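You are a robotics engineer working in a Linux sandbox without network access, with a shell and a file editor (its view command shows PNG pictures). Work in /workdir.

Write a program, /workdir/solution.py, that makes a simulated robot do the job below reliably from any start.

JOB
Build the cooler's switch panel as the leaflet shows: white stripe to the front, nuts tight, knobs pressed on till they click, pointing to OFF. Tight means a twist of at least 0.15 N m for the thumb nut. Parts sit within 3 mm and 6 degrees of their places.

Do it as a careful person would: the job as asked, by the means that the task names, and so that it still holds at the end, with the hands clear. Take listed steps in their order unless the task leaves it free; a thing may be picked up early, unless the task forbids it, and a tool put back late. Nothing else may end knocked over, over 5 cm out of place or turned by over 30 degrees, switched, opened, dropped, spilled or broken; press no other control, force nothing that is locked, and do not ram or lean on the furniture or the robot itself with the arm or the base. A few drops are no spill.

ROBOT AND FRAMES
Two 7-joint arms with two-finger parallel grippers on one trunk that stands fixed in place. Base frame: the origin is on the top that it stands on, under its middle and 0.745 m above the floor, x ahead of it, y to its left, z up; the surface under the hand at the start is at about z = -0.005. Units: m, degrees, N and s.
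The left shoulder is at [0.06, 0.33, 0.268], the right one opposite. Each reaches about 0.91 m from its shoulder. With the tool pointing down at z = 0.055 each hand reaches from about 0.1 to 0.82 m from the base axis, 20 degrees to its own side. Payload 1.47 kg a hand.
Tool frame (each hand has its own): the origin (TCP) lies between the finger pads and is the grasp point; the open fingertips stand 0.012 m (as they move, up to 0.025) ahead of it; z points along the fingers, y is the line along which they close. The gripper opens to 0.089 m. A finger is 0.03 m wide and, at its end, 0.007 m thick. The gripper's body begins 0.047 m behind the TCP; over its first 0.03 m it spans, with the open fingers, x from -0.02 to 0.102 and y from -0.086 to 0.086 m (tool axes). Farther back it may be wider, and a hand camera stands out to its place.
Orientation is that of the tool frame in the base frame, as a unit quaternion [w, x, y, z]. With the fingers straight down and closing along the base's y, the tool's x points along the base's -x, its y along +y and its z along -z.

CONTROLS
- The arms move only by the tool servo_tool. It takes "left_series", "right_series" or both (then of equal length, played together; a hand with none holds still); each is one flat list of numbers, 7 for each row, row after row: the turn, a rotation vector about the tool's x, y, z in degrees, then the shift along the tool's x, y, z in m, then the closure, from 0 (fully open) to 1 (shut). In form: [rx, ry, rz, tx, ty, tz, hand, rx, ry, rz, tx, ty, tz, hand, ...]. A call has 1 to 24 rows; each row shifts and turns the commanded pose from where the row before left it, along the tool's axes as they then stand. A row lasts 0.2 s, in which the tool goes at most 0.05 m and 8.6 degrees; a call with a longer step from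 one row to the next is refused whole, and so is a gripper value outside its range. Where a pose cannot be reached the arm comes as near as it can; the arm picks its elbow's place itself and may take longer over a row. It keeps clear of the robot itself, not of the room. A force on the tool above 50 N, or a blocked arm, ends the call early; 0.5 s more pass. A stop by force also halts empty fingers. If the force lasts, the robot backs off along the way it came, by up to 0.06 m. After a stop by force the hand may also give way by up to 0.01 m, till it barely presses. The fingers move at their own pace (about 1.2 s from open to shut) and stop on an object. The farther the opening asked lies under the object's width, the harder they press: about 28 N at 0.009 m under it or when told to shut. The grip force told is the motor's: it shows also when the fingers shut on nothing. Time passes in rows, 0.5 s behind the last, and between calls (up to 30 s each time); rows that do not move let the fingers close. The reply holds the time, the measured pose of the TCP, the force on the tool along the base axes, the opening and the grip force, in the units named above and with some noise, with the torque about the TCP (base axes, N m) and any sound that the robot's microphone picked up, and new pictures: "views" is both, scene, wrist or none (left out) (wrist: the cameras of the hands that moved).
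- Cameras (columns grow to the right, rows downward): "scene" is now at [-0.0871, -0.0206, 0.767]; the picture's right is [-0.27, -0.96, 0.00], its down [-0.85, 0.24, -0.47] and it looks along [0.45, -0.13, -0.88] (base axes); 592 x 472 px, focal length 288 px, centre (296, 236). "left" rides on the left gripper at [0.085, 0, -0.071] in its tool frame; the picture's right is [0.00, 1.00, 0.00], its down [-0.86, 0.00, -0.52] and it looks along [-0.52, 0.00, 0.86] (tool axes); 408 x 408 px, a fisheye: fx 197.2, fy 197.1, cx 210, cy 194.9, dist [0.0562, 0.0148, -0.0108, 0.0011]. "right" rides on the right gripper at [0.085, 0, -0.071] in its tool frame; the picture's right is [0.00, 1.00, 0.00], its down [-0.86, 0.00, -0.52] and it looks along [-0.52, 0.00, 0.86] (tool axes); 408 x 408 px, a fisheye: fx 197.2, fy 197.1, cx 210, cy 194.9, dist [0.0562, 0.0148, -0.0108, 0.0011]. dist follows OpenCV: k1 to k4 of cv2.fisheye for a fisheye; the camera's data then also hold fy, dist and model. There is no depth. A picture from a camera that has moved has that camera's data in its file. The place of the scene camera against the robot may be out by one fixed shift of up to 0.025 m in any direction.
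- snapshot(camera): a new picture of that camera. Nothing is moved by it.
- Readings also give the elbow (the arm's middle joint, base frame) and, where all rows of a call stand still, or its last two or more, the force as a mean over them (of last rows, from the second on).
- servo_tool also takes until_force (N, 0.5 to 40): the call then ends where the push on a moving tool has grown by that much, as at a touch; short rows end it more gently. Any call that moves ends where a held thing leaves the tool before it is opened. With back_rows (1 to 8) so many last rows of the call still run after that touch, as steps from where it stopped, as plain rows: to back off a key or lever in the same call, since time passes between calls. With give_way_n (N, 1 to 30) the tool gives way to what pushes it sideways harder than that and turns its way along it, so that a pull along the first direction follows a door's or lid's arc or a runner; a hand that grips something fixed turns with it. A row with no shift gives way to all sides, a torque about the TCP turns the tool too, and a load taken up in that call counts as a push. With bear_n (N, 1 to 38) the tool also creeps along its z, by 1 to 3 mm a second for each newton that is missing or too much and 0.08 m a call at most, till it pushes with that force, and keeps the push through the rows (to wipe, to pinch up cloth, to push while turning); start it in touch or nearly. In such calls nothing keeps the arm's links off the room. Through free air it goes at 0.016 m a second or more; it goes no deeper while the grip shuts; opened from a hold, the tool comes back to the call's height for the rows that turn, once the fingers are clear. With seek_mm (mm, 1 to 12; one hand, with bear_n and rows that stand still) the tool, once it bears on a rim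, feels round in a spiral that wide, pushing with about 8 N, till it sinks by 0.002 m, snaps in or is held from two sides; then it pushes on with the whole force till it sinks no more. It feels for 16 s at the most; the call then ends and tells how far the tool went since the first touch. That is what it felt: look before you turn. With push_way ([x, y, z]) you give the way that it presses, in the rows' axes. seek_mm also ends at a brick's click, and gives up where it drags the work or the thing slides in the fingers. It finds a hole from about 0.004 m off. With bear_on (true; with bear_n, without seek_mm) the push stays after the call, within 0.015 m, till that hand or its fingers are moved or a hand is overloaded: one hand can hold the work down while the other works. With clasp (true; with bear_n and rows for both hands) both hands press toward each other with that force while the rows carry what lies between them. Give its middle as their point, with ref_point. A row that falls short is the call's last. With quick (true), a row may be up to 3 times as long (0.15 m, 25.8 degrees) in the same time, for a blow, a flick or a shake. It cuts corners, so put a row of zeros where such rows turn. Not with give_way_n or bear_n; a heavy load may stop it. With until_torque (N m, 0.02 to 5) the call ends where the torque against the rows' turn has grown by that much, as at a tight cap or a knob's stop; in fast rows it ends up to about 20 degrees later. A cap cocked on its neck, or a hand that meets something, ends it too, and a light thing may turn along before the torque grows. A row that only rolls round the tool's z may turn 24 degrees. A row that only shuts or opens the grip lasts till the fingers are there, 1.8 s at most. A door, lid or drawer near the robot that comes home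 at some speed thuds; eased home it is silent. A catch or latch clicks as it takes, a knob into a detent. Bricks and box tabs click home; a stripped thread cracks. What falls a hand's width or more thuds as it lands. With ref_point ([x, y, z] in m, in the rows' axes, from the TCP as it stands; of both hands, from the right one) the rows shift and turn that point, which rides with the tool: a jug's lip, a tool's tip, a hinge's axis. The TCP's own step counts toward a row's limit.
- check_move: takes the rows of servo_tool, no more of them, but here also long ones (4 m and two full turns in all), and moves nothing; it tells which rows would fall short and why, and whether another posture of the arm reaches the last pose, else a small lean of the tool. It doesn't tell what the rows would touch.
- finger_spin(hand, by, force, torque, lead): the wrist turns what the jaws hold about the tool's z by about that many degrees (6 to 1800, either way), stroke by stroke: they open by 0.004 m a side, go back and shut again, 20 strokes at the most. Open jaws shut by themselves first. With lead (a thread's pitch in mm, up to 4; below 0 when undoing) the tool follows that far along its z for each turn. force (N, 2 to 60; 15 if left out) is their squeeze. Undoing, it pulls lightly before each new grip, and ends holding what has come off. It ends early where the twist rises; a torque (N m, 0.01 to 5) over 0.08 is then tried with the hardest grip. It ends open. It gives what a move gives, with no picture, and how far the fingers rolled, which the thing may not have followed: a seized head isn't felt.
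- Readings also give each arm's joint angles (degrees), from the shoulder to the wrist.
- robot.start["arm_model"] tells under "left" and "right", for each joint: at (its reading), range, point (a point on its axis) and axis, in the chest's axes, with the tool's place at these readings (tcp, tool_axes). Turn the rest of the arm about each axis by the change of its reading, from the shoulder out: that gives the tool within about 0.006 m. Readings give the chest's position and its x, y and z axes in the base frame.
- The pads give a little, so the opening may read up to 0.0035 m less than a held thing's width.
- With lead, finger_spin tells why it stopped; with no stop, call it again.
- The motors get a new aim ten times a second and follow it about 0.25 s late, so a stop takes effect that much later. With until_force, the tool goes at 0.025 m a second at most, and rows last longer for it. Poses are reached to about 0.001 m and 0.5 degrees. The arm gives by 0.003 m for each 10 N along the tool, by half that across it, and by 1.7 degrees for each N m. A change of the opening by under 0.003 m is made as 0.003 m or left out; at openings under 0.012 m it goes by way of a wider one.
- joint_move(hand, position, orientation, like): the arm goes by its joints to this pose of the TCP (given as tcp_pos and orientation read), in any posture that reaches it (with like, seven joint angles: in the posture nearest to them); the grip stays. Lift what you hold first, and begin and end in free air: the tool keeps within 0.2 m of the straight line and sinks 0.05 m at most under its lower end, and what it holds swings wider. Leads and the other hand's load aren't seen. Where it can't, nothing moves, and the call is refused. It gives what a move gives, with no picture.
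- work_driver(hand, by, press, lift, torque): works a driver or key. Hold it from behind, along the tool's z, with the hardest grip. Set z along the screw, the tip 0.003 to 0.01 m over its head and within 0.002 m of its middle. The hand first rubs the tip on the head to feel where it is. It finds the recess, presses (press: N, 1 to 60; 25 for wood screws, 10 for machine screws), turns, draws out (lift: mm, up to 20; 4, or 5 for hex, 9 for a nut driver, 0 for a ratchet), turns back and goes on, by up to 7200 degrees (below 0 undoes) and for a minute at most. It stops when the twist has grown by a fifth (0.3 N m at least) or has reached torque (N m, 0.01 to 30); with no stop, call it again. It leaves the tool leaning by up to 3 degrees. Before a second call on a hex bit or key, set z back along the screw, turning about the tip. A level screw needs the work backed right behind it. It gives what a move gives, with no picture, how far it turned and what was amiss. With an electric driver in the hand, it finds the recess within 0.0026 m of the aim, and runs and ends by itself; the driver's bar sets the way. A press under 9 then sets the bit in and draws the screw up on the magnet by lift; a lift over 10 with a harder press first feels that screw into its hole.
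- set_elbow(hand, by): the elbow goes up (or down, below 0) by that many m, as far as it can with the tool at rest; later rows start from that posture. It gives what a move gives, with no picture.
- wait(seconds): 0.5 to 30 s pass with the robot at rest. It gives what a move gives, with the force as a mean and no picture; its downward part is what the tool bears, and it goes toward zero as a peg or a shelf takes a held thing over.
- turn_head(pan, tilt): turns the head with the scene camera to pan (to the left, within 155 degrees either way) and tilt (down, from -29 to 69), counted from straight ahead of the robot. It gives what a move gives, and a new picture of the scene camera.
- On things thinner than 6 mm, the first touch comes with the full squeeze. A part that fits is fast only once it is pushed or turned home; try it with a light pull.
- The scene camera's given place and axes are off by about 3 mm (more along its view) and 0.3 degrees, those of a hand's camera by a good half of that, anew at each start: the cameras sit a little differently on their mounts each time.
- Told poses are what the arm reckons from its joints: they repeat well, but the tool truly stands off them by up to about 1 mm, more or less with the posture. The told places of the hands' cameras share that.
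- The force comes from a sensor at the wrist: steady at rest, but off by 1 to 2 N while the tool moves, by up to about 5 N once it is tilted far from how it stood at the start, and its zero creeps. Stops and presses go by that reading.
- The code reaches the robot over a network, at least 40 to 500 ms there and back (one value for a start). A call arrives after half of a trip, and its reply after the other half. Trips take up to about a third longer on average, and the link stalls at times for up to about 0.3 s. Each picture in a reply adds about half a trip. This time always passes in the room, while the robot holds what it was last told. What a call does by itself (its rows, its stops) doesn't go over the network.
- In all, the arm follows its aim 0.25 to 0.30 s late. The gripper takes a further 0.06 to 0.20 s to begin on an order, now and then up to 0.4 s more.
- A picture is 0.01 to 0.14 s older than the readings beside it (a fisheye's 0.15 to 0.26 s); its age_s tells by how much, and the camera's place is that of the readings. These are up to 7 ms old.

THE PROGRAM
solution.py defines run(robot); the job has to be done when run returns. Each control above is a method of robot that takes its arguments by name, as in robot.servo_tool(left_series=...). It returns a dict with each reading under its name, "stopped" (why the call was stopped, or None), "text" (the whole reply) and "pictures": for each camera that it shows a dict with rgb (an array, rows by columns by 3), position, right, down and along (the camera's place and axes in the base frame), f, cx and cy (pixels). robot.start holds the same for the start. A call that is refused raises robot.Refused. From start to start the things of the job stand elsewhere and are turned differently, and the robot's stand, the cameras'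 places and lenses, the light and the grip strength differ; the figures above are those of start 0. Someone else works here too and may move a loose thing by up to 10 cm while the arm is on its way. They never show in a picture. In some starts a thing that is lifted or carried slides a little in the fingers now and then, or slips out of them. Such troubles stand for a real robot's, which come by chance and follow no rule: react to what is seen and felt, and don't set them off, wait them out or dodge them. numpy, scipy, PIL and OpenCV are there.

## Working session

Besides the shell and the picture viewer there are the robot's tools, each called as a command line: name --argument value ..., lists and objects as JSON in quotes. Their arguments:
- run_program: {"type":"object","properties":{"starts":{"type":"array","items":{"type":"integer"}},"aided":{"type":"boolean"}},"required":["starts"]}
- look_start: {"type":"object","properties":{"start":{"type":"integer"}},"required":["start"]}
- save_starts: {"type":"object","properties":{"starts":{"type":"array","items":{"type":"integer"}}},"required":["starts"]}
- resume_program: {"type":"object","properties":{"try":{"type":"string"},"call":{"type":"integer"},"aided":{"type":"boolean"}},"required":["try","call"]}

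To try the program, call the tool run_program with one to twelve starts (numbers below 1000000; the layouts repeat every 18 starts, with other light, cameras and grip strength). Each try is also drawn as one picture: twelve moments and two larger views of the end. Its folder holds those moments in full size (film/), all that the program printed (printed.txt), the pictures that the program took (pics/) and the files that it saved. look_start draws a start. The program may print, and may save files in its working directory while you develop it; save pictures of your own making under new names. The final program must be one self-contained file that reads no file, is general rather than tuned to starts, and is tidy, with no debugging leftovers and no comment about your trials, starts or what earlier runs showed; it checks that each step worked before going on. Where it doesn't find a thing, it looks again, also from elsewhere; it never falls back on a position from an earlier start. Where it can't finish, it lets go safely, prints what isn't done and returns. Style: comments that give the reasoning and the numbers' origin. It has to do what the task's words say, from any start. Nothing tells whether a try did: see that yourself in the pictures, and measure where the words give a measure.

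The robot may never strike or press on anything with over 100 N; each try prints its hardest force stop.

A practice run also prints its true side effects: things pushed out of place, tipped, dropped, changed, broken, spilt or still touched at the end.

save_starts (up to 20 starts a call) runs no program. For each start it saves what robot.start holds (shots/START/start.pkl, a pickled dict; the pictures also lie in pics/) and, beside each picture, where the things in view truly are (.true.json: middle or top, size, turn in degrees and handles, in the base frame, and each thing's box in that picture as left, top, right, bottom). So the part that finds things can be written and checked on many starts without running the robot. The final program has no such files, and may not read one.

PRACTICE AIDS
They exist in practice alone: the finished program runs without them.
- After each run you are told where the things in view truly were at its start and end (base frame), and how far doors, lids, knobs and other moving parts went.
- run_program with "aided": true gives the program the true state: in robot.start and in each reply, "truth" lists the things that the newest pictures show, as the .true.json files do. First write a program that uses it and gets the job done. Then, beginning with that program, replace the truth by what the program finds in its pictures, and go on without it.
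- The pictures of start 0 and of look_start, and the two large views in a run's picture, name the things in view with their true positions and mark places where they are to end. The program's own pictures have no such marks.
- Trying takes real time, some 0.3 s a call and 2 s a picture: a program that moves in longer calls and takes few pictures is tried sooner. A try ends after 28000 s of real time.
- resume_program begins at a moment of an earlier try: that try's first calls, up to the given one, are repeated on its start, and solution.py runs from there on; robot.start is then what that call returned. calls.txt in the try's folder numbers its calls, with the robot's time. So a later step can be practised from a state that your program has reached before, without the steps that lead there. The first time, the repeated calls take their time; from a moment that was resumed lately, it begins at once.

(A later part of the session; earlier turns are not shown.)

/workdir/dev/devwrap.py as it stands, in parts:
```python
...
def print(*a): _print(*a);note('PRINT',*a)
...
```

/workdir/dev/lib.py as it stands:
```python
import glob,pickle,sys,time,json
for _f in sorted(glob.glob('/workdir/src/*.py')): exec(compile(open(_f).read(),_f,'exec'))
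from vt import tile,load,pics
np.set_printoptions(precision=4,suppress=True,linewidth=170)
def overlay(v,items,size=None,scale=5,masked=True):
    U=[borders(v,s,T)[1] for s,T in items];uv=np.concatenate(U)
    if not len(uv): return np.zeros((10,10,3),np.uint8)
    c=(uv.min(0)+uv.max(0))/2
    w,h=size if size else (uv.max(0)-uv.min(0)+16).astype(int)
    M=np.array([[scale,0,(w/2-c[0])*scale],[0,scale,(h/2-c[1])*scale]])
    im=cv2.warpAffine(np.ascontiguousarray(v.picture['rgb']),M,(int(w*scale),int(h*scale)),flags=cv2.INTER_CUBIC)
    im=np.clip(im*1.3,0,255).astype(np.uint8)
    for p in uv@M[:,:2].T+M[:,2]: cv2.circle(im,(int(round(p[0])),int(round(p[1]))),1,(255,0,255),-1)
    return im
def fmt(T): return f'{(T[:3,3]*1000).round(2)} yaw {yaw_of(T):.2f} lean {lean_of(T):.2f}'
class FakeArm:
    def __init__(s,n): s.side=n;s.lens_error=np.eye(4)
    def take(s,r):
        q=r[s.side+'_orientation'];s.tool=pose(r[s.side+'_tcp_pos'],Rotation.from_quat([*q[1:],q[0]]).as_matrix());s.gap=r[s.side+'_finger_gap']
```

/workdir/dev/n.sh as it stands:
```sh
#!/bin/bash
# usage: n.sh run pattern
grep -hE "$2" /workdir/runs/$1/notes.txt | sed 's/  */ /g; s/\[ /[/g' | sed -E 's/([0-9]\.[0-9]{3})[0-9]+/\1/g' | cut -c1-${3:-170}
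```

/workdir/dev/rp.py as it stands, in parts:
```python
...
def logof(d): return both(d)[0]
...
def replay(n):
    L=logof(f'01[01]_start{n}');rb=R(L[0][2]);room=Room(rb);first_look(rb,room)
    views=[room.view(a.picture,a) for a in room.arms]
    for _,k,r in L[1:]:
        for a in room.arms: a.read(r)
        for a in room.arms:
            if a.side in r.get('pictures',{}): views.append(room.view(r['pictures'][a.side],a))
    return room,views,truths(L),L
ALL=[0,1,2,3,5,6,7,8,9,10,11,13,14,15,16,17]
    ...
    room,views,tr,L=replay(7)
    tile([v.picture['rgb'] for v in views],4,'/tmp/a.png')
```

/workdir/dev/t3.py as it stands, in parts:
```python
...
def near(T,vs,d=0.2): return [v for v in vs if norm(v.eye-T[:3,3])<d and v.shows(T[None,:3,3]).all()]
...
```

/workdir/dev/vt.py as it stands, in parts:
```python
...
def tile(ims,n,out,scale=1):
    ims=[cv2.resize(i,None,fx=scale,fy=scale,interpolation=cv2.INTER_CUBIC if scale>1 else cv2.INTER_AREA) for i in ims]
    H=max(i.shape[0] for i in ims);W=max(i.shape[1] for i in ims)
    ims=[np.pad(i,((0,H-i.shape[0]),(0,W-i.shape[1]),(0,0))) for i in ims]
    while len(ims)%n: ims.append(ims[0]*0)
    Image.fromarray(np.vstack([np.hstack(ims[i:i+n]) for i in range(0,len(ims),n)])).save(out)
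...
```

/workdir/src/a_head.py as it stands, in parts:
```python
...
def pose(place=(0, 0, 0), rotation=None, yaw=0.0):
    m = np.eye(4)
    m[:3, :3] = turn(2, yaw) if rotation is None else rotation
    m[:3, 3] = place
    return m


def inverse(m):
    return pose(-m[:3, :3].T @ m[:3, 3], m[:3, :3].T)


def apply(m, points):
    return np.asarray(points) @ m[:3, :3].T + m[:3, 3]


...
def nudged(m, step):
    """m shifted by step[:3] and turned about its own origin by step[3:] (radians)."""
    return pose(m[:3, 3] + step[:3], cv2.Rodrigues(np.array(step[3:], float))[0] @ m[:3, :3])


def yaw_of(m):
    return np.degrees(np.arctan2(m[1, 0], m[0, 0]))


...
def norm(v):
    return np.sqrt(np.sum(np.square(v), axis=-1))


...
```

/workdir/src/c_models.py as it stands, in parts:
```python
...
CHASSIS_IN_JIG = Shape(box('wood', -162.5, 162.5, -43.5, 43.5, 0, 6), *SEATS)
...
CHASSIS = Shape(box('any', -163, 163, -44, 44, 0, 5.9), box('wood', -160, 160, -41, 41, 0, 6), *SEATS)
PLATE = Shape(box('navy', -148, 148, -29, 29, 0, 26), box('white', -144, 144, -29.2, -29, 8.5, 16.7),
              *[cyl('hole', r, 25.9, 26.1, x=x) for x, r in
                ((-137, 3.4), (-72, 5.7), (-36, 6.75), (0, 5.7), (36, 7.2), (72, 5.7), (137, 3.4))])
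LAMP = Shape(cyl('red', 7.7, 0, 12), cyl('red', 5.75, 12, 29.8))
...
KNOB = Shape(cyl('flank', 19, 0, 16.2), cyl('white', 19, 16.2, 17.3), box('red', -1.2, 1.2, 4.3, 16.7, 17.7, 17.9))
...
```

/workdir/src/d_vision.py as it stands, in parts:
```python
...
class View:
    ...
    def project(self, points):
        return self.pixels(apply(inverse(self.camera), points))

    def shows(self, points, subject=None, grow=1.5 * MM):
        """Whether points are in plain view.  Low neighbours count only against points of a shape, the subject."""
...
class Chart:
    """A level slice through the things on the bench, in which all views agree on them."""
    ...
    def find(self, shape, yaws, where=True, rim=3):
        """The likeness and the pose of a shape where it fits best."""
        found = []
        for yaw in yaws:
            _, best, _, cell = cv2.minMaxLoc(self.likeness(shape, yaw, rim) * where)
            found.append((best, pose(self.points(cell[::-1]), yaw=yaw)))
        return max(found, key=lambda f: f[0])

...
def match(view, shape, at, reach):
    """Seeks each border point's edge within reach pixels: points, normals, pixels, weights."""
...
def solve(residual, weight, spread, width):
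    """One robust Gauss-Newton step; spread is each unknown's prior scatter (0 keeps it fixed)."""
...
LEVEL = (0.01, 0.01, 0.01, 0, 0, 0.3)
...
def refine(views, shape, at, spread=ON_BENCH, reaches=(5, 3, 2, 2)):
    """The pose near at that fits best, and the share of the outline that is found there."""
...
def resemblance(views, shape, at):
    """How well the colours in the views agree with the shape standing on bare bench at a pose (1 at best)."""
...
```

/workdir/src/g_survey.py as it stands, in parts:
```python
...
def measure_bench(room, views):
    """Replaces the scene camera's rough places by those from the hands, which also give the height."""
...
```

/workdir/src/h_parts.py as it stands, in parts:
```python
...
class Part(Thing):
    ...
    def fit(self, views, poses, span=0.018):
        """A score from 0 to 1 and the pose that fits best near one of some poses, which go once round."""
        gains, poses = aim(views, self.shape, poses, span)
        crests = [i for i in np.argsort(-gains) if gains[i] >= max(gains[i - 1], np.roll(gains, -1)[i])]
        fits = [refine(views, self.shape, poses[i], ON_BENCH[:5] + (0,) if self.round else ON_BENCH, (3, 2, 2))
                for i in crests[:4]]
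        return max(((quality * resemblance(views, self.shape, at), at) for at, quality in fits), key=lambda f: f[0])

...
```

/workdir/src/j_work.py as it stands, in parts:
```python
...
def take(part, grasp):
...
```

```bash
cd /workdir && ls runs runs/012_start0 && cat dev/fake.py dev/vt.py && dev/n.sh 012_start0 'PLAN|measure|grip|load|seat|settled|touch|released|pin|press|tight|PRINT' 150 | head -60
```

```text
runs:
002_start12
003_start7
004_start7
005_start12
006_start12
007_start12
008_start12
009_start12
010_start0
010_start1
010_start6
010_start7
011_start10
011_start11
011_start13
011_start14
011_start15
011_start16
011_start17
011_start2
011_start3
011_start5
011_start8
011_start9
012_start0
012_start12
012_start15
012_start5

runs/012_start0:
calls.txt
film
film.png
log.pkl
notes.txt
pics
printed.txt
solution.py
from maps import *
class Refused(Exception): pass
class Fake:
    Refused=Refused
    def __init__(s,n):
        s.start=pickle.load(open(f'/workdir/shots/{n}/start.pkl','rb'));s.r=dict(s.start);s.moves=0
    def set(s,side,q):
        T=tool_at(side,q);x,y,z,w=Rotation.from_matrix(T[:3,:3]).as_quat()
        s.r.update({side+'_tcp_pos':T[:3,3],side+'_orientation':[w,x,y,z],side+'_joint angles':q});p=s.start['pictures'][side]
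        C=T@inverse(tool_at(side,s.start[side+'_joint angles']))@camera_of(p)
        s.r['pictures']={side:dict(p,position=C[:3,3],right=C[:3,0],down=C[:3,1],along=C[:3,2])};return dict(s.r)
    def joint_move(s,hand,position,orientation,like): s.moves+=1;return s.set(hand,np.array(like))
    def check_move(s,**k): return {'text':''}
    def servo_tool(s,**k):
        side='left' if 'left_series' in k else 'right';q=np.array(s.r[side+'_joint angles']);T=tool_at(side,q)
        for row in np.reshape(k[side+'_series'],(-1,7)):
            T=T@pose(row[3:6],Rotation.from_rotvec(np.radians(row[:3])).as_matrix())
            Q=postures(side,T,np.arange(-168,168.1,0.5));q=Q[abs(Q-q).sum(1).argmin()];s.r[side+'_finger_gap']=OPEN*(1-row[6])
        return s.set(side,q)
import numpy as np, json, cv2, glob, os
from PIL import Image
def load(f):
    d=json.load(open(f[:-4]+'.json'));d={k:(np.array(v) if isinstance(v,list) else v) for k,v in d.items()}
    d['rgb']=np.array(Image.open(f).convert('RGB'));d['file']=f;return d
def project(pic,P):
    Q=(np.asarray(P,float)-pic['position']);x=Q@pic['right'];y=Q@pic['down'];z=Q@pic['along']
    if 'dist' in pic:
        r=np.hypot(x,y)+1e-12;t=np.arctan2(r,z);k=pic['dist'];t2=t*t
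        td=t*(1+t2*(k[0]+t2*(k[1]+t2*(k[2]+t2*k[3]))))
        return np.stack([pic['cx']+pic['f']*td*x/r,pic['cy']+pic['fy']*td*y/r],-1)
    return np.stack([pic['cx']+pic['f']*x/z,pic['cy']+pic['f']*y/z],-1)
def ortho(pic,c,u,v,w,h,res):
    a,b=np.meshgrid((np.arange(int(w/res))*res-w/2),(np.arange(int(h/res))*res-h/2))
    P=np.array(c)+a[...,None]*np.array(u)+b[...,None]*np.array(v)
    uv=project(pic,P).astype(np.float32)
    return cv2.remap(pic['rgb'],uv[...,0],uv[...,1],cv2.INTER_CUBIC)
def tile(ims,n,out,scale=1):
    ims=[cv2.resize(i,None,fx=scale,fy=scale,interpolation=cv2.INTER_CUBIC if scale>1 else cv2.INTER_AREA) for i in ims]
    H=max(i.shape[0] for i in ims);W=max(i.shape[1] for i in ims)
    ims=[np.pad(i,((0,H-i.shape[0]),(0,W-i.shape[1]),(0,0))) for i in ims]
    while len(ims)%n: ims.append(ims[0]*0)
    Image.fromarray(np.vstack([np.hstack(ims[i:i+n]) for i in range(0,len(ims),n)])).save(out)
def pics(run): return sorted(glob.glob(f'/workdir/runs/{run}*/pics/*.png'))
[46/60#23] PLAN yellow switch left 71.22 True <[0. 0. 34.9] y-90.0 l180.0> [62. -6. 3. 144. 0. 42. 75.] [62. 62. -2. 41. 1. 77. -72.]
[76/77#30] measure yellow switch 2 0.643 0.791 <[217.7 -20.7 -5.9] y99.3 l0.0> 1.207 0.329 T[1.4 -0.7 0.9 y0.7 l0]
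[83/81#34] grip yellow switch 0.029 [0.064 0.450 -0.121] [-0.3 -0.1 0. ]
[84/82#35] load yellow switch 0.348 [-0.034 -0.569 0. ] 0.029 T[1.4 -0.2 0.9 y-0.2 l0]
[86/85#36] load yellow switch 0.409 [-0.102 0.115 0. ] 0.029 T[1.8 0.3 1.2 y-0.2 l0]
[92/91#39] load yellow switch 0.407 [-0.515 -0.231 0. ] 0.029 T[0.4 -0.0 1.2 y0.4 l0]
[98/97#43] seat 2 0.854 <[-1. -1. -0.1] y0.0 l0.0>
[107/105#50] settled [-0.374 -0.063 1.124] 0.131 0.064 [0.1 0.1 -0.3]
[109/107#51] touch 3 [-0.147 -0.407 -0.175] -0.086 [0.1 0.3 1. ]
[112/109#53] released yellow switch 0.658 <[72.6 -1. 11.2] y-0.5 l0.2> T[1.1 0.1 1.3 y0.5 l0]
[112/109#53] PLAN black switch left 87.3 True <[0. 0. 34.9] y-90.0 l180.0> [68. -20. 4. 157. 2. 42. 71.] [61. 40. 3. 79. -3. 61. -68.]
[122/116#59] measure black switch 2 0.613 0.798 <[159.9 31.9 -6.5] y90.3 l0.0> 1.029 0.792 T[1.2 -0.8 1.5 y0.7 l0]
[130/120#63] grip black switch 0.029 [-0.21 -0.243 -0.182] [0. 0.1 0.5]
[130/122#64] load black switch 0.480 [-0.144 0.510 0. ] 0.029 T[1.1 -0.2 1.5 y-0.2 l0]
[133/124#65] load black switch 0.498 [-0.319 -0.595 0. ] 0.029 T[1.5 -0.5 1.3 y-0.2 l0]
[137/129#67] load black switch 0.405 [-0.320 -0.456 0. ] 0.029 T[0.4 -0.4 1.7 y0.4 l0]
[143/135#71] seat 2 0.915 <[0.2 0.7 -0.4] y0.1 l0.0>
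[152/143#78] settled [0.386 0.032 -0.547] 0.100 -0.100 [0. -0.1 -0.2]
[154/145#79] touch 3 [0.343 -0.606 -0.347] -0.100 [-0.1 -0.4 0.4]
[158/147#81] released black switch 0.351 <[0.2 -0.8 11.3] y0.4 l0.0> T[0.7 -0.4 1.6 y0.4 l0]
[158/147#81] PLAN blue switch left 51.37 True <[0. 0. 35.1] y-0.0 l180.0> [96. 8. -5. 128. 1. 44. 53.] [64. 27. 2. 100. -1. 53. 24.]
[170/156#89] measure blue switch 2 0.624 0.849 <[54.2 -132. -6.5] y-37.8 l0.0> 1.142 0.920 T[0.3 -0.3 1.5 y-0.2 l0]
[177/160#93] grip blue switch 0.026 [-0.555 -0.923 0.329] [0.3 -0.4 0.4]
[178/161#94] load blue switch 0.370 [-0.61 -0.135 0. ] 0.026 T[0.7 -1.0 1.5 y-0.3 l0]
[180/164#95] load blue switch 0.36 [-0.671 -0.132 0. ] 0.026 T[1.3 -0.3 1.2 y0.2 l0]
[184/168#98] load blue switch 0.539 [-0.252 -0.138 0. ] 0.026 T[1.5 -0.1 1.7 y0.2 l0]
[190/174#102] seat 2 0.913 <[0. -0.1 -0.4] y-0.1 l0.0>
[193/177#105] settled [-0.055 -0.125 -0.055 ] 0.267 -0.077 [-0.1 -0.3 0. ]
[196/180#106] touch 3 [0.583 -0.168 -0.655 ] -0.077 [0. -0.3 0.3]
[199/183#108] released blue switch 0.338 <[-70.8 -0. 11.7] y1.1 l0.1> T[0.5 -0.4 1.6 y-0.5 l0]
[199/183#108] PLAN fuse holder left 147.9 True <[0. 0. 40.1] y-150.0 l180.0> [95. -11. -16. 149. -4. 42. -67.] [61. 48. 1. 65. -1. 67. 20.]
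[210/190#115] measure fuse holder 2 0.802 0.973 <[124.8 -22.6 -6.5] y0.0 l0.0> 0.464 0 T[0.2 -0.4 1.5 y-141.0 l0]
[217/195#119] grip fuse holder 0.012 [0.545 -0.657 -0.005] [0. -0.2 0.1]
[218/196#120] load fuse holder 1 [0.093 0.019 0. ] 0.012 T[-0.1 -0.9 1.5 y-140.4 l0]
[220/199#121] load fuse holder 0.8 [-0.328 -0.411 0. ] 0.012 T[0.6 -0.2 0.9 y-139.8 l0]
[225/205#124] load fuse holder 0.600 [0.404 -0.264 0. ] 0.012 T[0.9 0.3 1.8 y-139.5 l0]
[231/212#128] seat 2 0.884 <[0. -0.3 0.3] y-0.1 l0.0>
[239/222#135] settled [-0.238 0.552 0.057] 0.294 0.146 [0.1 -0.3 0.3]
[242/225#136] touch 3 [0.479 0.298 -0.342] 0.145 [0.3 -0.4 0.6]
[245/228#138] released fuse holder 0.257 <[33.2 0.3 11.3] y149.9 l0.1> T[1.3 0.3 1.7 y-139.2 l0]
[245/228#138] PLAN pilot lamp left 70.87 True <[0. 0. 39.6] y-60.0 l180.0> [88. 2. -9. 136. 0. 43. 19.] [68. 33. -4. 91. 3. 57. 20.]
[254/234#144] measure pilot lamp 2 0.850 0.987 <[138.7 -87.6 -6.6] y0.0 l0.0> 0.788 0 T[0.3 -0.4 1.6 y14.0 l0]
[260/239#148] grip pilot lamp 0.012 [0.065 -0.903 1.145] [-0.1 -0.1 0.3]
[262/241#149] load pilot lamp 0.8 [-0.315 -0.711 0. ] 0.012 T[0.4 -0.8 1.6 y13.6 l0]
[264/244#150] load pilot lamp 0.9 [-0.594 -0.630 0. ] 0.012 T[0.8 -0.4 1.6 y14.0 l1]
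[267/248#152] load pilot lamp 0.8 [-0.565 -0.709 0. ] 0.012 T[0.9 0.3 1.7 y13.6 l0]
[272/255#156] seat 2 0.879 <[-0.1 -0.1 -0.2] y0.1 l0.0>
[276/259#159] settled [-0.146 -0.179 0.692] 0.276 0.104 [0.2 -0.5 0.2]
[278/263#160] touch 3 [0.271 -0.02 -0.407] -0.044 [-0.2 -0.4 0.6]
[281/266#162] released pilot lamp 0.400 <[-35.3 0.4 11.4] y60.0 l0.3> T[0.4 0.2 1.8 y14.6 l0]
[281/266#162] PLAN capacitor right 124.7 True <[0. 0. 36.5] y-0.0 l180.0> [64. 27. 6. 101. -3. 53. -100.] [37. -32. 1. 166. 1. 46. -100.]
[299/279#171] measure capacitor 2 0.086 0.162 <[287.9 210. -6.3] y-157.4 l0.0> 21.42 31.72 T[-24.9 -6.0 1.3 y171.4 l0]
[318/295#183] PLAN capacitor right 114.8 True <[0. 0. 36.5] y-0.0 l180.0> [68. 26. 2. 101. -1. 52. 56.] [37. -32. 1. 166. 1. 46. 80.]
[331/304#190] measure capacitor 2 0.244 0.674 <[263.5 204.3 -6.1] y14.9 l0.0> 0.344 1.146 T[-0.5 -0.3 1.1 y-0.9 l0]
[338/309#194] grip capacitor 0.036 [-0.380 -0.228 0.111 ] [-0.3 -0.5 0.2]
[339/310#195] load capacitor 0.738 [-0.731 -0.168 0. ] 0.036 T[-0.4 0.4 1.1 y0.2 l0]
[342/313#196] load capacitor 0.888 [-0.857 0.034 0. ] 0.036 T[-0.7 0.1 1.7 y0.2 l0]
[347/320#200] load capacitor 0.631 [-0.199 -0.029 0. ] 0.036 T[0.0 -0.4 0.4 y-0.4 l0]
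[353/326#204] seat 2 0.951 <[1.1 0.9 0.4] y-0.0 l0.0>
[361/335#211] settled [0.434 -0.327 -0.101] 0.240 -0.073 [-0.2 -0.1 0. ]
```

View /workdir/start0/pics/000_scene.png

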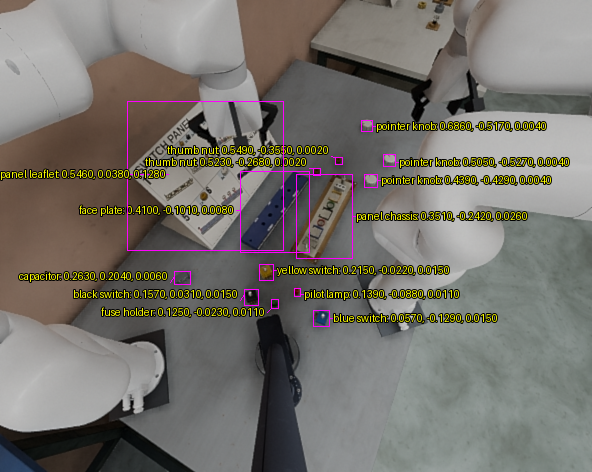

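```bash
cd /workdir && dev/n.sh 012_start12 'PLAN|measure|grip|seat|settled|touch|released|pin|press|tight|PRINT|stroke' 150 | sed -n '43,120p'; dev/n.sh 012_start12 'turn' 260 | sed -n '10,14p'
```

```text
[288/275#192] PLAN face plate left 14.91 True <[0. 0. 30.4] y-0.0 l180.0> [54. 13. -2. 122. 1. 45. -36.] [63. -3. 4. 142. 0. 41. -25.]
[298/283#198] seat 2 0.884 <[0. 0.2 0.6] y-0.0 l0.0>
[307/289#204] measure face plate 2 0.481 0.797 <[361.6 -56.5 -10.3] y-87.5 l0.0> 0.693 0.142 T[-0.5 0.5 1.3 y-0.5 l0]
[314/295#208] grip face plate 0.058 [-0.339 1.038 0.106] [-0.3 0.1 -0.2]
[323/309#216] settled [-0.103 -0.011 0.087] 0.429 0.230 [-0.1 0.2 -1.1]
[327/316#217] touch 3 [0.190 -0.22 -0.012] 0.069 [-0.2 0.3 0.1]
[330/319#219] released face plate 0.567 <[-0.3 1.2 11. ] y0.0 l0.5> T[-0.5 -0.3 1.2 y-0.2 l0]
[330/319#219] PLAN thumb nut right 85.81 True <[0. 0. 29.2] y-0.0 l180.0> [9. -23. 3. 161. 2. 42. 11.] [66. 7. 3. 128. -1. 45. 12.]
[341/327#226] measure thumb nut 2 0.383 0.666 <[347.9 -266.3 -11.3] y0.0 l0.0> 0.589 0 T[-0.9 0.3 2.3 y10.0 l0]
[348/332#230] grip thumb nut 0.021 [-0.823 0.528 -0.308] [0.4 0. 0.2]
[361/350#239] pin 2 0.886 [-137.646 0.089 37. ]
[368/359#246] settled [0.572 -0.387 -0.173] 0.257 -0.024 [0.5 0. -0.1]
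[370/362#247] touch 3 [0.434 -0.419 -15.573] -0.124 [0.1 -0.5 0. ]
[375/371#248] touch 8 [0.932 -0.374 -4.673] -0.024 [-0.1 0.3 0.7]
[375/371#248] stroke 145 180 [62. 14.3 7.9 129.9 -3.2 35.9 13.9]
[473/501#297] turn 2305 -0.09 [0.2 -0.5 -1. ] <[219.2 104.2 60.5] y56.6 l179.7> 0.021 [61.4 14.1 8.4 130.3 -3.4 35.4 15.8] stopped in row 6 (right han
[474/502#298] tight 0.11 <[219.2 104.3 60.5] y54.7 l179.6> 0.021
[475/504#299] tight 0.12 <[219.2 104.3 60.5] y52.8 l179.7> 0.021
[475/505#300] tight 0.16 <[219.2 104.3 60.5] y50.9 l179.7> 0.021
[476/507#301] tight 0.17 <[219.2 104.3 60.5] y48.8 l179.6> 0.021
[477/509#302] tight 0.19 <[219.1 104.3 60.5] y47.0 l179.6> 0.021
[478/510#303] tight 0.2 <[219.1 104.3 60.5] y45.0 l179.6> 0.021
[479/512#304] tight 0.21 <[219.1 104.3 60.5] y43.1 l179.6> 0.021
[479/514#305] tight 0.23 <[219.1 104.4 60.5] y41.0 l179.6> 0.021
[482/517#307] released thumb nut 0.454 <[-139.5 1.6 41.3] y132.7 l0.4> T[-0.9 -1.1 -3.0 y18.0 l0]
[482/517#307] PLAN thumb nut right 278.5 True <[0. 0. 29.2] y-0.0 l180.0> [-12. -34. 1. 169. 1. 46. -12.] [87. -60. -46. 171. -42. 66. -9.]
[490/523#313] measure thumb nut 2 0.542 0.737 <[308.7 -379.9 -11.1] y0.0 l0.0> 0.589 0 T[-0.7 -0.1 2.1 y3.0 l0]
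[496/527#317] grip thumb nut 0.022 [-0.624 0.503 0.528] [0. 0. 0.1]
[506/542#325] pin 2 0.75 [135.364 -1.715 37. ]
[514/551#332] settled [-0.140 0.107 0.292] 0.424 0.392 [0.1 0. -0.4]
[516/555#333] touch 3 [0.362 0.192 -5.007] 0.392 [0.2 -0.3 0.4]
[516/555#333] stroke 165 180 [84.6 -44.2 -52. 174.8 -48.2 47.7 -8.8]
[609/689#382] turn 2325 -0.07 [0.1 0.4 -0.7] <[209.8 -169.7 60.1] y86.9 l180.0> 0.021 [84.1 -44.3 -52. 175.1 -48.3 47.5 -8.1] stopped in row 4 (right 
[610/690#383] tight 0.03 <[209.7 -169.7 60.1] y85.1 l180.0> 0.021
[610/692#384] tight 0.04 <[209.7 -169.7 60.1] y83.1 l180.0> 0.021
[611/694#385] tight 0.1 <[209.6 -169.7 60.1] y81.1 l180.0> 0.021
[612/696#386] tight 0.1 <[209.6 -169.6 60.1] y79.1 l180.0> 0.021
[613/698#387] tight 0.13 <[209.5 -169.6 60.1] y77.1 l180.0> 0.021
[614/699#388] tight 0.14 <[209.4 -169.6 60.1] y75.5 l180.0> 0.021
[614/701#389] tight 0.17 <[209.3 -169.4 59.7] y73.4 l180.0> 0.021
[615/703#390] tight 0.17 <[209.2 -169.3 59.7] y71.4 l180.0> 0.021
[616/705#391] tight 0.16 <[209.3 -169.4 59.7] y69.3 l179.8> 0.021
[617/707#392] tight 0.18 <[209.3 -169.3 59.7] y67.6 l179.8> 0.021
[618/708#393] tight 0.26 <[209.7 -169.4 59.7] y65.8 l179.8> 0.021
[620/712#395] released thumb nut 0.584 <[133.1 -0.7 41.3] y157.5 l0.2> T[0.1 -0.2 -3.1 y17.2 l0]
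[620/713#395] PLAN pointer knob left 76.5 True <[0. 0. 27.8] y165.0 l180.0> [78. 50. -2. 63. 2. 67. 68.] [68. -16. -7. 154. -3. 42. 137.]
[630/720#400] measure pointer knob 1 0.633 0.886 <[212.7 -331.5 -11. ] y-176.0 l0.0> 0.558 3 T[-0.7 -0.5 2.0 y2.0 l0]
[638/725#404] grip pointer knob 0.038 [0.502 -0.162 -0.681] [0.1 -0.1 -0.1]
[640/730#406] PRINT Traceback (most recent call last):
 if try_seat(room, seat):
 File "solution.py", line 1573, in try_seat
 measure_load(arm, arm.look(hover))
<run_path>.Trouble: stopped in row 7 (left hand): the held thing left the tool; the commanded pose is now the measured one
[448/465#285] turn 1765 -0.02 [0.7 -0.7 -1.1] <[219. 103.7 60.1] y-86.7 l179.6> 0.021 [78.5 14.2 -8.7 130.3 4. 35.5 153.6] None
[457/479#289] turn 1945 -0.03 [0. 0.3 -0.9] <[218.5 103.7 60.2] y-86.8 l179.8> 0.021 [80. 14.3 -10.1 130.2 4.3 35.6 153.4] None
[466/493#293] turn 2125 -0.02 [0. 0.1 -0.8] <[218.8 104.3 60.8] y-86.4 l179.7> 0.021 [81.2 14.3 -11.2 130.2 4.8 35.6 152.8] None
[473/501#297] turn 2305 -0.09 [0.2 -0.5 -1. ] <[219.2 104.2 60.5] y56.6 l179.7> 0.021 [61.4 14.1 8.4 130.3 -3.4 35.4 15.8] stopped in row 6 (right hand): the torque grew by the amount asked; the commanded pose is now the measured one
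[518/559#334] turn 165 -0.01 [0.4 0.3 -0.2] <[209.2 -169. 59.9] y-77.2 l179.9> 0.022 [59.4 -34.4 -18.3 177.7 -17.3 36.6 135.4] None
```

```bash
cd /workdir/dev && cat > /tmp/q.py <<'E'
import sys;sys.path.insert(0,'/workdir/dev')
from rp import *
L=logof('012_start12')
seen=set()
import re
for i,(c,k,r) in enumerate(L):
    t=r.get('text','')
    if r.get('stopped') or 'sound' in t or 'heard' in t or 'snap' in t:
        key=re.sub(r'[-\d.]+','#',str(r.get('stopped')))+str('snap' in t)
        if key not in seen:
            seen.add(key);print(i,c,{a:b for a,b in k.items() if 'series' not in a});print(t[:200],'...',t[-400:]);print([x for x in r if x not in L[0][2]])
print(L[-1][2].get('truth',[None])[:1]); print(L[0][2]['truth'][3])
E
python /tmp/q.py
```

```text
50 servo_tool {'until_force': 3}
time: 98.3
left_tcp_pos: [0.2125, -0.105, 0.0354]
left_orientation: [0.0, -0.697, 0.718, 0.0]
left_wrist_force: [0.3, 0.2, 0.4]
left_torque: [-0.03, 0.03, 0.01]
left_finger_gap: 0.0261
left_grasp_forc ... 7]
right_elbow: [0.0139, -0.37, 0.5591]
left joints allow a turn about the tool's z of: [200.0, -230.0]
chest position: [-0.0002, -0.0001, 0.2681]
chest axes: [[1.0, 0.0, 0.0], [0.0, 1.0, 0.0], [0.0, 0.0, 1.0]]
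head pan, tilt: [-8.4, 61.3]
stopped in row 8 (left hand): the force on the tool changed by as much as was asked; the commanded pose now lies on the row's line, as far along as the tool got
["left joints allow a turn about the tool's z of", 'stopped in row 8 (left hand)']
105 servo_tool {'until_force': 3}
time: 176.2
left_tcp_pos: [0.0806, 0.0888, 0.5806]
left_orientation: [0.001, 0.982, -0.187, 0.001]
left_wrist_force: [-0.3, -0.2, 0.2]
left_torque: [0.02, -0.04, 0.0]
left_finger_gap: 0.038
left_grasp ... ight_elbow: [0.1079, -0.2451, 0.5491]
right joints allow a turn about the tool's z of: [200.0, -200.0]
chest position: [-0.0002, -0.0001, 0.2681]
chest axes: [[1.0, 0.0, 0.0], [0.0, 1.0, 0.0], [0.0, 0.0, 1.0]]
head pan, tilt: [-8.4, 61.3]
stopped in row 9 (right hand): the force on the tool changed by as much as was asked; the commanded pose now lies on the row's line, as far along as the tool got
["right joints allow a turn about the tool's z of", 'stopped in row 9 (right hand)']
296 servo_tool {'until_torque': 0.1}
time: 473.1
left_tcp_pos: [0.1994, 0.1319, 0.5809]
left_orientation: [0.0, 0.759, -0.651, 0.003]
left_wrist_force: [-0.1, 0.0, -0.4]
left_torque: [0.0, -0.01, 0.01]
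left_finger_gap: 0.0664
left_grasp_ ... angles: [61.4, 14.1, 8.4, 130.3, -3.4, 35.4, 15.8]
right_elbow: [0.112, -0.2189, 0.5389]
right joints allow a turn about the tool's z of: [170.0, -230.0]
chest position: [-0.0002, -0.0001, 0.2681]
chest axes: [[1.0, 0.0, 0.0], [0.0, 1.0, 0.0], [0.0, 0.0, 1.0]]
head pan, tilt: [-8.4, 61.3]
stopped in row 6 (right hand): the torque grew by the amount asked; the commanded pose is now the measured one
["right joints allow a turn about the tool's z of", 'stopped in row 6 (right hand)']
405 servo_tool {'views': 'wrist'}
time: 640.0
left_tcp_pos: [0.2119, -0.3318, 0.1092]
left_orientation: [0.001, 0.995, -0.096, 0.0]
left_wrist_force: [-0.1, -0.1, 0.0]
left_mean force: [0.0, 0.05, -0.05]
left_torque: [0.02, -0.05, 0.0 ... ht_joint angles: [91.0, -22.3, 2.4, 75.3, 1.4, 126.8, 7.7]
right_elbow: [0.0592, -0.3928, 0.5589]
left joints allow a turn about the tool's z of: [140.0, -120.0]
chest position: [-0.0002, -0.0001, 0.2681]
chest axes: [[1.0, 0.0, 0.0], [0.0, 1.0, 0.0], [0.0, 0.0, 1.0]]
head pan, tilt: [-8.4, 61.3]
stopped in row 7 (left hand): the held thing left the tool; the commanded pose is now the measured one
['left_mean force', 'right_mean force', "left joints allow a turn about the tool's z of", 'stopped in row 7 (left hand)']
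[{'name': 'blue switch', 'centre': [0.221, 0.039, 0.022], 'size': [0.03, 0.034, 0.04], 'yaw': -92.0, 'tilt': 0, 'foot_top_z': [0.002, 0.042]}]
{'name': 'capacitor', 'centre': [0.299, 0.224, 0.001], 'size': [0.018, 0.036, 0.021], 'yaw': 23.0, 'tilt': 0, 'foot_top_z': [-0.009, 0.012]}
```

```bash
cd /workdir/dev && cat > /tmp/q.py <<'E'
import sys;sys.path.insert(0,'/workdir/dev')
from rp import *
for run in ('012_start12','012_start0'):
  L=logof(run)
  for i,(c,k,r) in enumerate(L):
    if 'until_torque' in k and r['stopped']:
        for j in range(i-1,i+14):
            c,k,r=L[j]
            if c!='servo_tool': break
            s='left' if 'left_series' in k else 'right';A=FakeArm(s);A.take(r)
            print(j,round(yaw_of(A.tool),1),r[s+'_torque'][2],r[s+'_grasp_force'],A.gap,[(t['yaw'],t['foot_top_z'][0]) for t in r.get('truth',[]) if 'nut' in t['name'] and norm(t['centre']-A.tool[:3,3])<0.04],'truth' in r)
        break
E
python /tmp/q.py; cd ..; dev/n.sh 012_start0 'PLAN|measure|grip|seat|settled|touch|released|pin|press|PRINT|stroke' 110 | tail -42
```

```text
295 93.7 0.01 27.6 0.0212 [(106.0, 0.028)] True
296 56.6 -0.09 27.6 0.0212 [(71.0, 0.028)] True
297 54.7 0.11 27.9 0.0212 [(69.0, 0.028)] True
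298 52.8 0.12 27.7 0.0212 [(67.0, 0.028)] True
299 50.9 0.16 28.0 0.0212 [(66.0, 0.028)] True
300 48.8 0.17 28.1 0.0212 [(64.0, 0.028)] True
301 47.0 0.19 27.4 0.0212 [(63.0, 0.028)] True
302 45.0 0.2 28.1 0.0212 [(62.0, 0.028)] True
303 43.1 0.21 28.0 0.0215 [(60.0, 0.028)] True
304 41.0 0.23 27.8 0.0215 [(59.0, 0.028)] True
305 40.4 -0.01 0.2 0.0296 [(59.0, 0.028)] True
306 40.4 0.0 0.0 0.0296 [] True
307 40.4 0.0 0.0 0.0377 [] True
317 67.7 0.02 28.0 0.0216 [(175.0, 0.032)] True
318 46.8 -0.02 28.4 0.0211 [(153.0, 0.032)] True
319 45.3 0.15 27.4 0.0211 [(151.0, 0.032)] True
320 43.5 0.22 27.7 0.0211 [(150.0, 0.032)] True
321 41.5 0.23 28.4 0.0211 [(148.0, 0.032)] True
322 40.9 0.0 0.1 0.0297 [(148.0, 0.032)] True
323 40.9 0.0 0.0 0.0297 [] True
324 40.9 0.0 0.2 0.0376 [] True
[742/816#421] measure pointer knob 2 0.751 0.954 <[439.2 -428.8 -6.7] y-89.0 l0.0> 0.395 0 T[-0.2 -0.2 1.7 y-1
[750/822#425] grip pointer knob 0.037 [-0.854 0.524 -1.273] [-0.1 -0.1 0.1]
[762/839#433] pin 2 0.648 [-71.591 0.309 38. ]
[771/850#440] settled [0.180 0.009 0.417] 0.276 -0.224 [0. -0.2 -0.3]
[772/852#441] touch 3 [0.478 -0.712 -11.782] -0.224 [-0.3 0.1 0. ]
[777/860#442] touch 8 [0.394 -0.442 -3.882] -0.224 [-0.2 -0.3 0.5]
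[778/862#443] press False [-0.9 1. 3.7] <[298.5 -193.2 63.3] y-27.5 l180.0>
[779/865#444] press False [-0.7 -0.6 6.4] <[298.6 -192.6 63.3] y-27.5 l179.8>
[780/867#445] press False [-1.8 -0.7 8.7] <[298.6 -192.6 63.2] y-27.5 l180.0>
[781/869#446] press False [-3.7 -1.8 14.6] <[298.7 -192.5 63.1] y-27.5 l179.9>
[782/871#447] press False [-3.1 -3.4 16.7] <[298.6 -192.4 63. ] y-27.5 l179.9>
[783/874#448] press False [-4.7 -2.7 21.4] <[298.5 -192. 63.3] y-27.5 l179.8>
[784/876#449] press True [-3.6 -1.4 20.7] <[298.3 -192.6 62.4] y-27.5 l179.8>
[788/883#452] released pointer knob 0.955 <[-71.9 0.4 40.8] y0.2 l0.2> T[-0.3 0.7 1.7 y-0.5 l0]
[788/883#452] PLAN pointer knob right 76.79 True <[0. 0. 27.8] y15.0 l180.0> [-28. 12. 4. 122. -1. 46. 55.] [1
[798/891#458] measure pointer knob 2 0.707 0.910 <[505.3 -526.8 -6.6] y-92.0 l0.0> 0.383 1 T[-0.3 -0.2 1.6 y-1
[806/896#462] grip pointer knob 0.037 [-0.222 -0.443 -0.019] [-0.5 0.1 0.1]
[819/915#470] pin 2 0.486 [0.600 -0.218 38. ]
[827/926#477] settled [-0.017 0.685 0.062] 0.195 0.109 [-0.2 -0.2 -0.2]
[829/929#478] touch 3 [0.154 0.368 -12.537] 0.109 [-0.4 0.1 0.3]
[833/938#479] touch 8 [-0.167 -0.027 -4.237] 0.109 [-0.6 -0.1 1. ]
[837/944#483] settled [0.150 -0.052 -0.235] 0.379 -0.112 [-0.1 0.1 -0.3]
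[839/946#484] touch 3 [0.271 -0.680 -13.535] -0.112 [-0.6 -0.2 0.2]
[841/950#485] touch 8 [0.504 -0.238 -13.335] -0.112 [-0.8 -0.4 0.6]
[846/957#490] settled [0.097 0.027 0.162] 0.413 -0.001 [-0.4 0.1 -0.2]
[848/961#491] touch 3 [0.264 -0.513 -4.237] -0.112 [-0.4 -0.2 0.6]
[850/965#492] touch 8 [0.837 -0.927 -4.337] -0.112 [-0.6 -0.1 1.5]
[860/978#500] settled [0.166 0.239 -0.242] 0.114 -0.001 [-0.4 0.1 -0.1]
[861/980#501] touch 3 [0.651 -0.128 -12.942] -0.001 [-0.4 -0.1 0.1]
[863/985#502] touch 8 [0.371 -0.659 -12.142] -0.001 [-0.2 -0.1 -0.1]
[872/996#510] settled [-0.092 0.055 -0.336] 0.253 0.109 [-0.5 -0.2 -0.2]
[874/999#511] touch 3 [-0.018 -0.661 -12.836] -0.001 [-0.7 -0.2 -0.1]
[876/1002#512] touch 8 [0.154 -0.978 -12.836] -0.001 [-0.9 0. -0.3]
[881/1009#517] settled [0.114 0.112 -0.731] 0.255 -0.112 [-0.6 -0.1 -0.2]
[882/1011#518] touch 3 [-0.248 -0.148 -13.131] -0.112 [-0.8 0. 0.1]
[884/1015#519] touch 8 [0.584 -0.926 -13.431] 0.248 [-0.8 -0.2 0.8]
[888/1019#523] settled [0.096 0.228 -0.137] 0.112 -0.112 [-0.7 -0.1 -0.1]
[889/1022#524] touch 3 [-0.076 0.545 -13.737] -0.112 [-0.5 0.2 0.1]
[894/1032#525] touch 8 [0.273 0.135 -4.337] -0.112 [-0.6 0. 1. ]
[895/1035#526] PRINT Traceback (most recent call last):
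 if try_seat(room, seat):
 File "solution.py", line 1588, in try_seat
```

```bash
cd /workdir/dev && cat > t18.py <<'E'
from rp import *
out=[]
for n in ALL[:10]:
    room,views,tr,L=replay(n);measure_bench(room,views)
    zt=np.mean([t['T'][2,3] for t in tr if 'leaflet' not in t['name']])
    at=room.chassis.pose;shape=CHASSIS
    row=[n,(room.height-zt)*1000]
    for shape in (CHASSIS_IN_JIG,CHASSIS):
      for fs in (0,0.05):
        a=at.copy();k=0
        for reach in (2,2,1.5):
            M=[match(v,shape,a,reach) for v in views]
            def res(x):
                o=[]
                for v,(p,nn,f,w) in zip(views,M):
                    c=np.array([v.picture['cx'],v.picture['cy']]);o.append((((v.project(apply(nudged(a,x[:6]),p))-c)*(1+k+x[6])+c-f)*nn).sum(1))
                return np.concatenate(o)
            w=np.concatenate([m[3] for m in M]);x=solve(res,w,LEVEL+(fs,),reach/2);r=res(x);a=nudged(a,x[:6]);k+=x[6]
        row+=[(a[2,3]-zt)*1000,k*100,np.median(abs(r[w>0.5]))]
    pl=[t for t in tr if 'plate' in t['name']][0]['T'];a,q=refine(views,PLATE,pl,LEVEL,(3,2,2));row.append((a[2,3]-zt)*1000)
    for nm,sh in (('pilot lamp',LAMP),('pointer knob',KNOB)):
        pl=[t for t in tr if nm in t['name']][0]['T'];a,q=refine(views,sh,pl,LEVEL[:5]+(0,),(3,2,2));row.append((a[2,3]-zt)*1000)
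    out.append(row)
np.set_printoptions(precision=2);print(np.array(out));print(np.mean(out,0))
E
time python t18.py
```

```text
[[ 0.   -1.52 -2.82  0.    0.08 -1.98  0.29  0.05 -1.54  0.    0.2  -1.53 -0.01  0.2  -1.59 -1.28 -2.29]
 [ 1.   -1.17 -1.17  0.     nan -1.17  0.     nan -1.1   0.    0.27 -1.06 -0.02  0.27 -1.19  1.33 -1.89]
 [ 2.   -1.1  -1.1   0.     nan -1.1   0.     nan -1.1   0.    0.23 -1.04 -0.02  0.23 -1.3  -0.32 -1.95]
 [ 3.   -1.56 -4.48  0.    0.33 -0.56  0.45  0.45 -1.58  0.    0.27 -1.62  0.01  0.27 -1.68 -8.22 -2.25]
 [ 5.   -0.96 -1.58  0.    0.05 -2.22  0.    0.26 -0.93  0.    0.27 -0.87 -0.01  0.27 -1.29 -2.83 -2.36]
 [ 6.   -1.01 -1.01  0.     nan -1.01  0.     nan -1.05  0.    0.2  -1.1   0.02  0.2  -0.99 -0.97 -0.93]
 [ 7.   -1.64 -1.64  0.     nan -1.64  0.     nan -1.64  0.    0.24 -1.54 -0.03  0.23 -1.99 -1.33 -2.97]
 [ 8.   -1.16 -1.16  0.     nan -1.16  0.     nan -1.13  0.    0.22 -1.2   0.02  0.22 -1.38 -2.02 -1.62]
 [ 9.   -1.55 -1.55  0.     nan -1.55  0.     nan -1.45  0.    0.22 -1.51  0.03  0.22 -1.85 -1.54 -2.28]
 [10.   -2.38 -2.38  0.     nan -2.38  0.     nan -2.32  0.    0.25 -2.12 -0.08  0.24 -2.15 -2.65 -2.89]]
[ 5.1  -1.4  -1.89  0.     nan -1.48  0.07   nan -1.38  0.    0.24 -1.36 -0.01  0.23 -1.54 -1.98 -2.14]
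numpy/_core/fromnumeric.py:3860: RuntimeWarning: Mean of empty slice.
  return _methods._mean(a, axis=axis, dtype=dtype,
numpy/_core/_methods.py:144: RuntimeWarning: invalid value encountered in scalar divide
  ret = ret.dtype.type(ret / rcount)

real	1m10.282s
user	1m12.268s
sys	0m0.239s
```

```bash
cd /workdir/dev && cat t8.py | head -30; cat > t19.py <<'E'
from rp import *
ims=[]
for n in (1,8,13):
    room,views,tr,L=replay(n);measure_bench(room,views)
    pl=[t for t in tr if 'plate' in t['name']][0]['T']
    for h in (0.016,0.026):
        ch=Chart(views,room.height+h,pl[:2,3],(0.2,0.25))
        l,at=ch.find(PLATE,range(0,180,4),True,rim=10);l3,at3=ch.find(PLATE,range(0,180,4),True,rim=4)
        print(n,h,round(l,2),fmt(inverse(pl)@at),round(l3,2),fmt(inverse(pl)@at3))
        t=ch.tints;ims.append(np.clip(np.dstack([t[...,0]+t[...,1]/2+t[...,2]/3,t[...,0]-t[...,1]/2+t[...,2]/3,t[...,0]-2*t[...,2]/3])*100+140,0,255).astype(np.uint8))
    P=room.parts[6];near=sorted((v for v in views if v.shows(pl[None,:3,3])[0]),key=lambda v:norm(v.eye-pl[:3,3]))
    s,at=P.fit(near[:5],[pl@pose(yaw=y) for y in range(-2,3)]);print('  fit',round(s,2),len(near),fmt(inverse(pl)@at),resemblance(near[:5],PLATE,pl))
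tile(ims,2,'/tmp/a.png',2)
E
python t19.py
```

```text
from rp import *
from multiprocessing import Pool
def one(n):
    room,views,tr,L=replay(n);N=[];lib.note=lambda *a:N.append(a);measure_bench(room,views);t=time.time()
    find_parts(room,views,room.parts,room.chassis.middle,0.66);out=[]
    def err(name,T):
        c=min([t for t in tr if t['name']==name],key=lambda t:norm((t['T']-T)[:2,3]));return norm((c['T']-T)[:2,3])*1000,wrap(yaw_of(T)-yaw_of(c['T']))
    C=[(a[1],a[2],err(a[1],a[3])[0]) for a in N if a[0]=='cand' and a[3] is not None]
    F=[(p.name,*err(p.name,p.pose),p.period) if p.pose is not None else (p.name,999,0,30) for p in room.parts]
    print(n,round(time.time()-t,1),'dz',round(1000*(room.height-np.mean([t['T'][2,3] for t in tr if 'chas' not in t['name']])),1),' '.join(f'{a[:3]} {d:.1f}'+(f'/{wrap(y,p):.0f}' if p>30 else '') for a,d,y,p in F),'caprank',[i for i,c in enumerate([c for c in C if c[0]=='capacitor']) if c[2]<5],flush=True)
    return C
with Pool(2) as P: C=sum(P.map(one,ALL),[])
for name in dict.fromkeys(c[0] for c in C):
    print(name,'true',np.sort([c[1] for c in C if c[0]==name and c[2]<5])[[0,1,2,-3,-1]].round(2),'false',np.sort([0,0,0]+[c[1] for c in C if c[0]==name and c[2]>=5])[-3:].round(2))
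1 0.016 0.59 [ 4.12  6.93 14.83] yaw 177.00 lean 0.00 0.39 [ 4.12  6.93 14.83] yaw 177.00 lean 0.00
1 0.026 0.53 [ 1.12  6.98 24.83] yaw 177.00 lean 0.00 0.35 [-1.93  4.03 24.83] yaw 177.00 lean 0.00
  fit 0.32 7 [-0.86 -0.15  0.  ] yaw -0.53 lean 0.00 0.41778357965461255
8 0.016 0.58 [-6.69  5.93 14.84] yaw -177.00 lean 0.00 0.44 [-5.92  8.83 14.84] yaw 179.00 lean 0.00
8 0.026 0.57 [-0.12  7.28 24.84] yaw -177.00 lean 0.00 0.42 [ 2.78  6.5  24.84] yaw 179.00 lean 0.00
  fit 0.32 6 [0.86 0.86 0.  ] yaw 0.01 lean 0.00 0.40494905083383037
13 0.016 0.55 [-5.    4.   14.68] yaw -178.00 lean 0.00 0.43 [-11.    10.    14.68] yaw -178.00 lean 0.00
13 0.026 0.55 [-2.    4.   24.68] yaw -178.00 lean 0.00 0.39 [-2.    4.   24.68] yaw -178.00 lean 0.00
  fit 0.39 5 [-0.61 -0.4   0.  ] yaw 0.10 lean 0.00 0.4523393489779243
```

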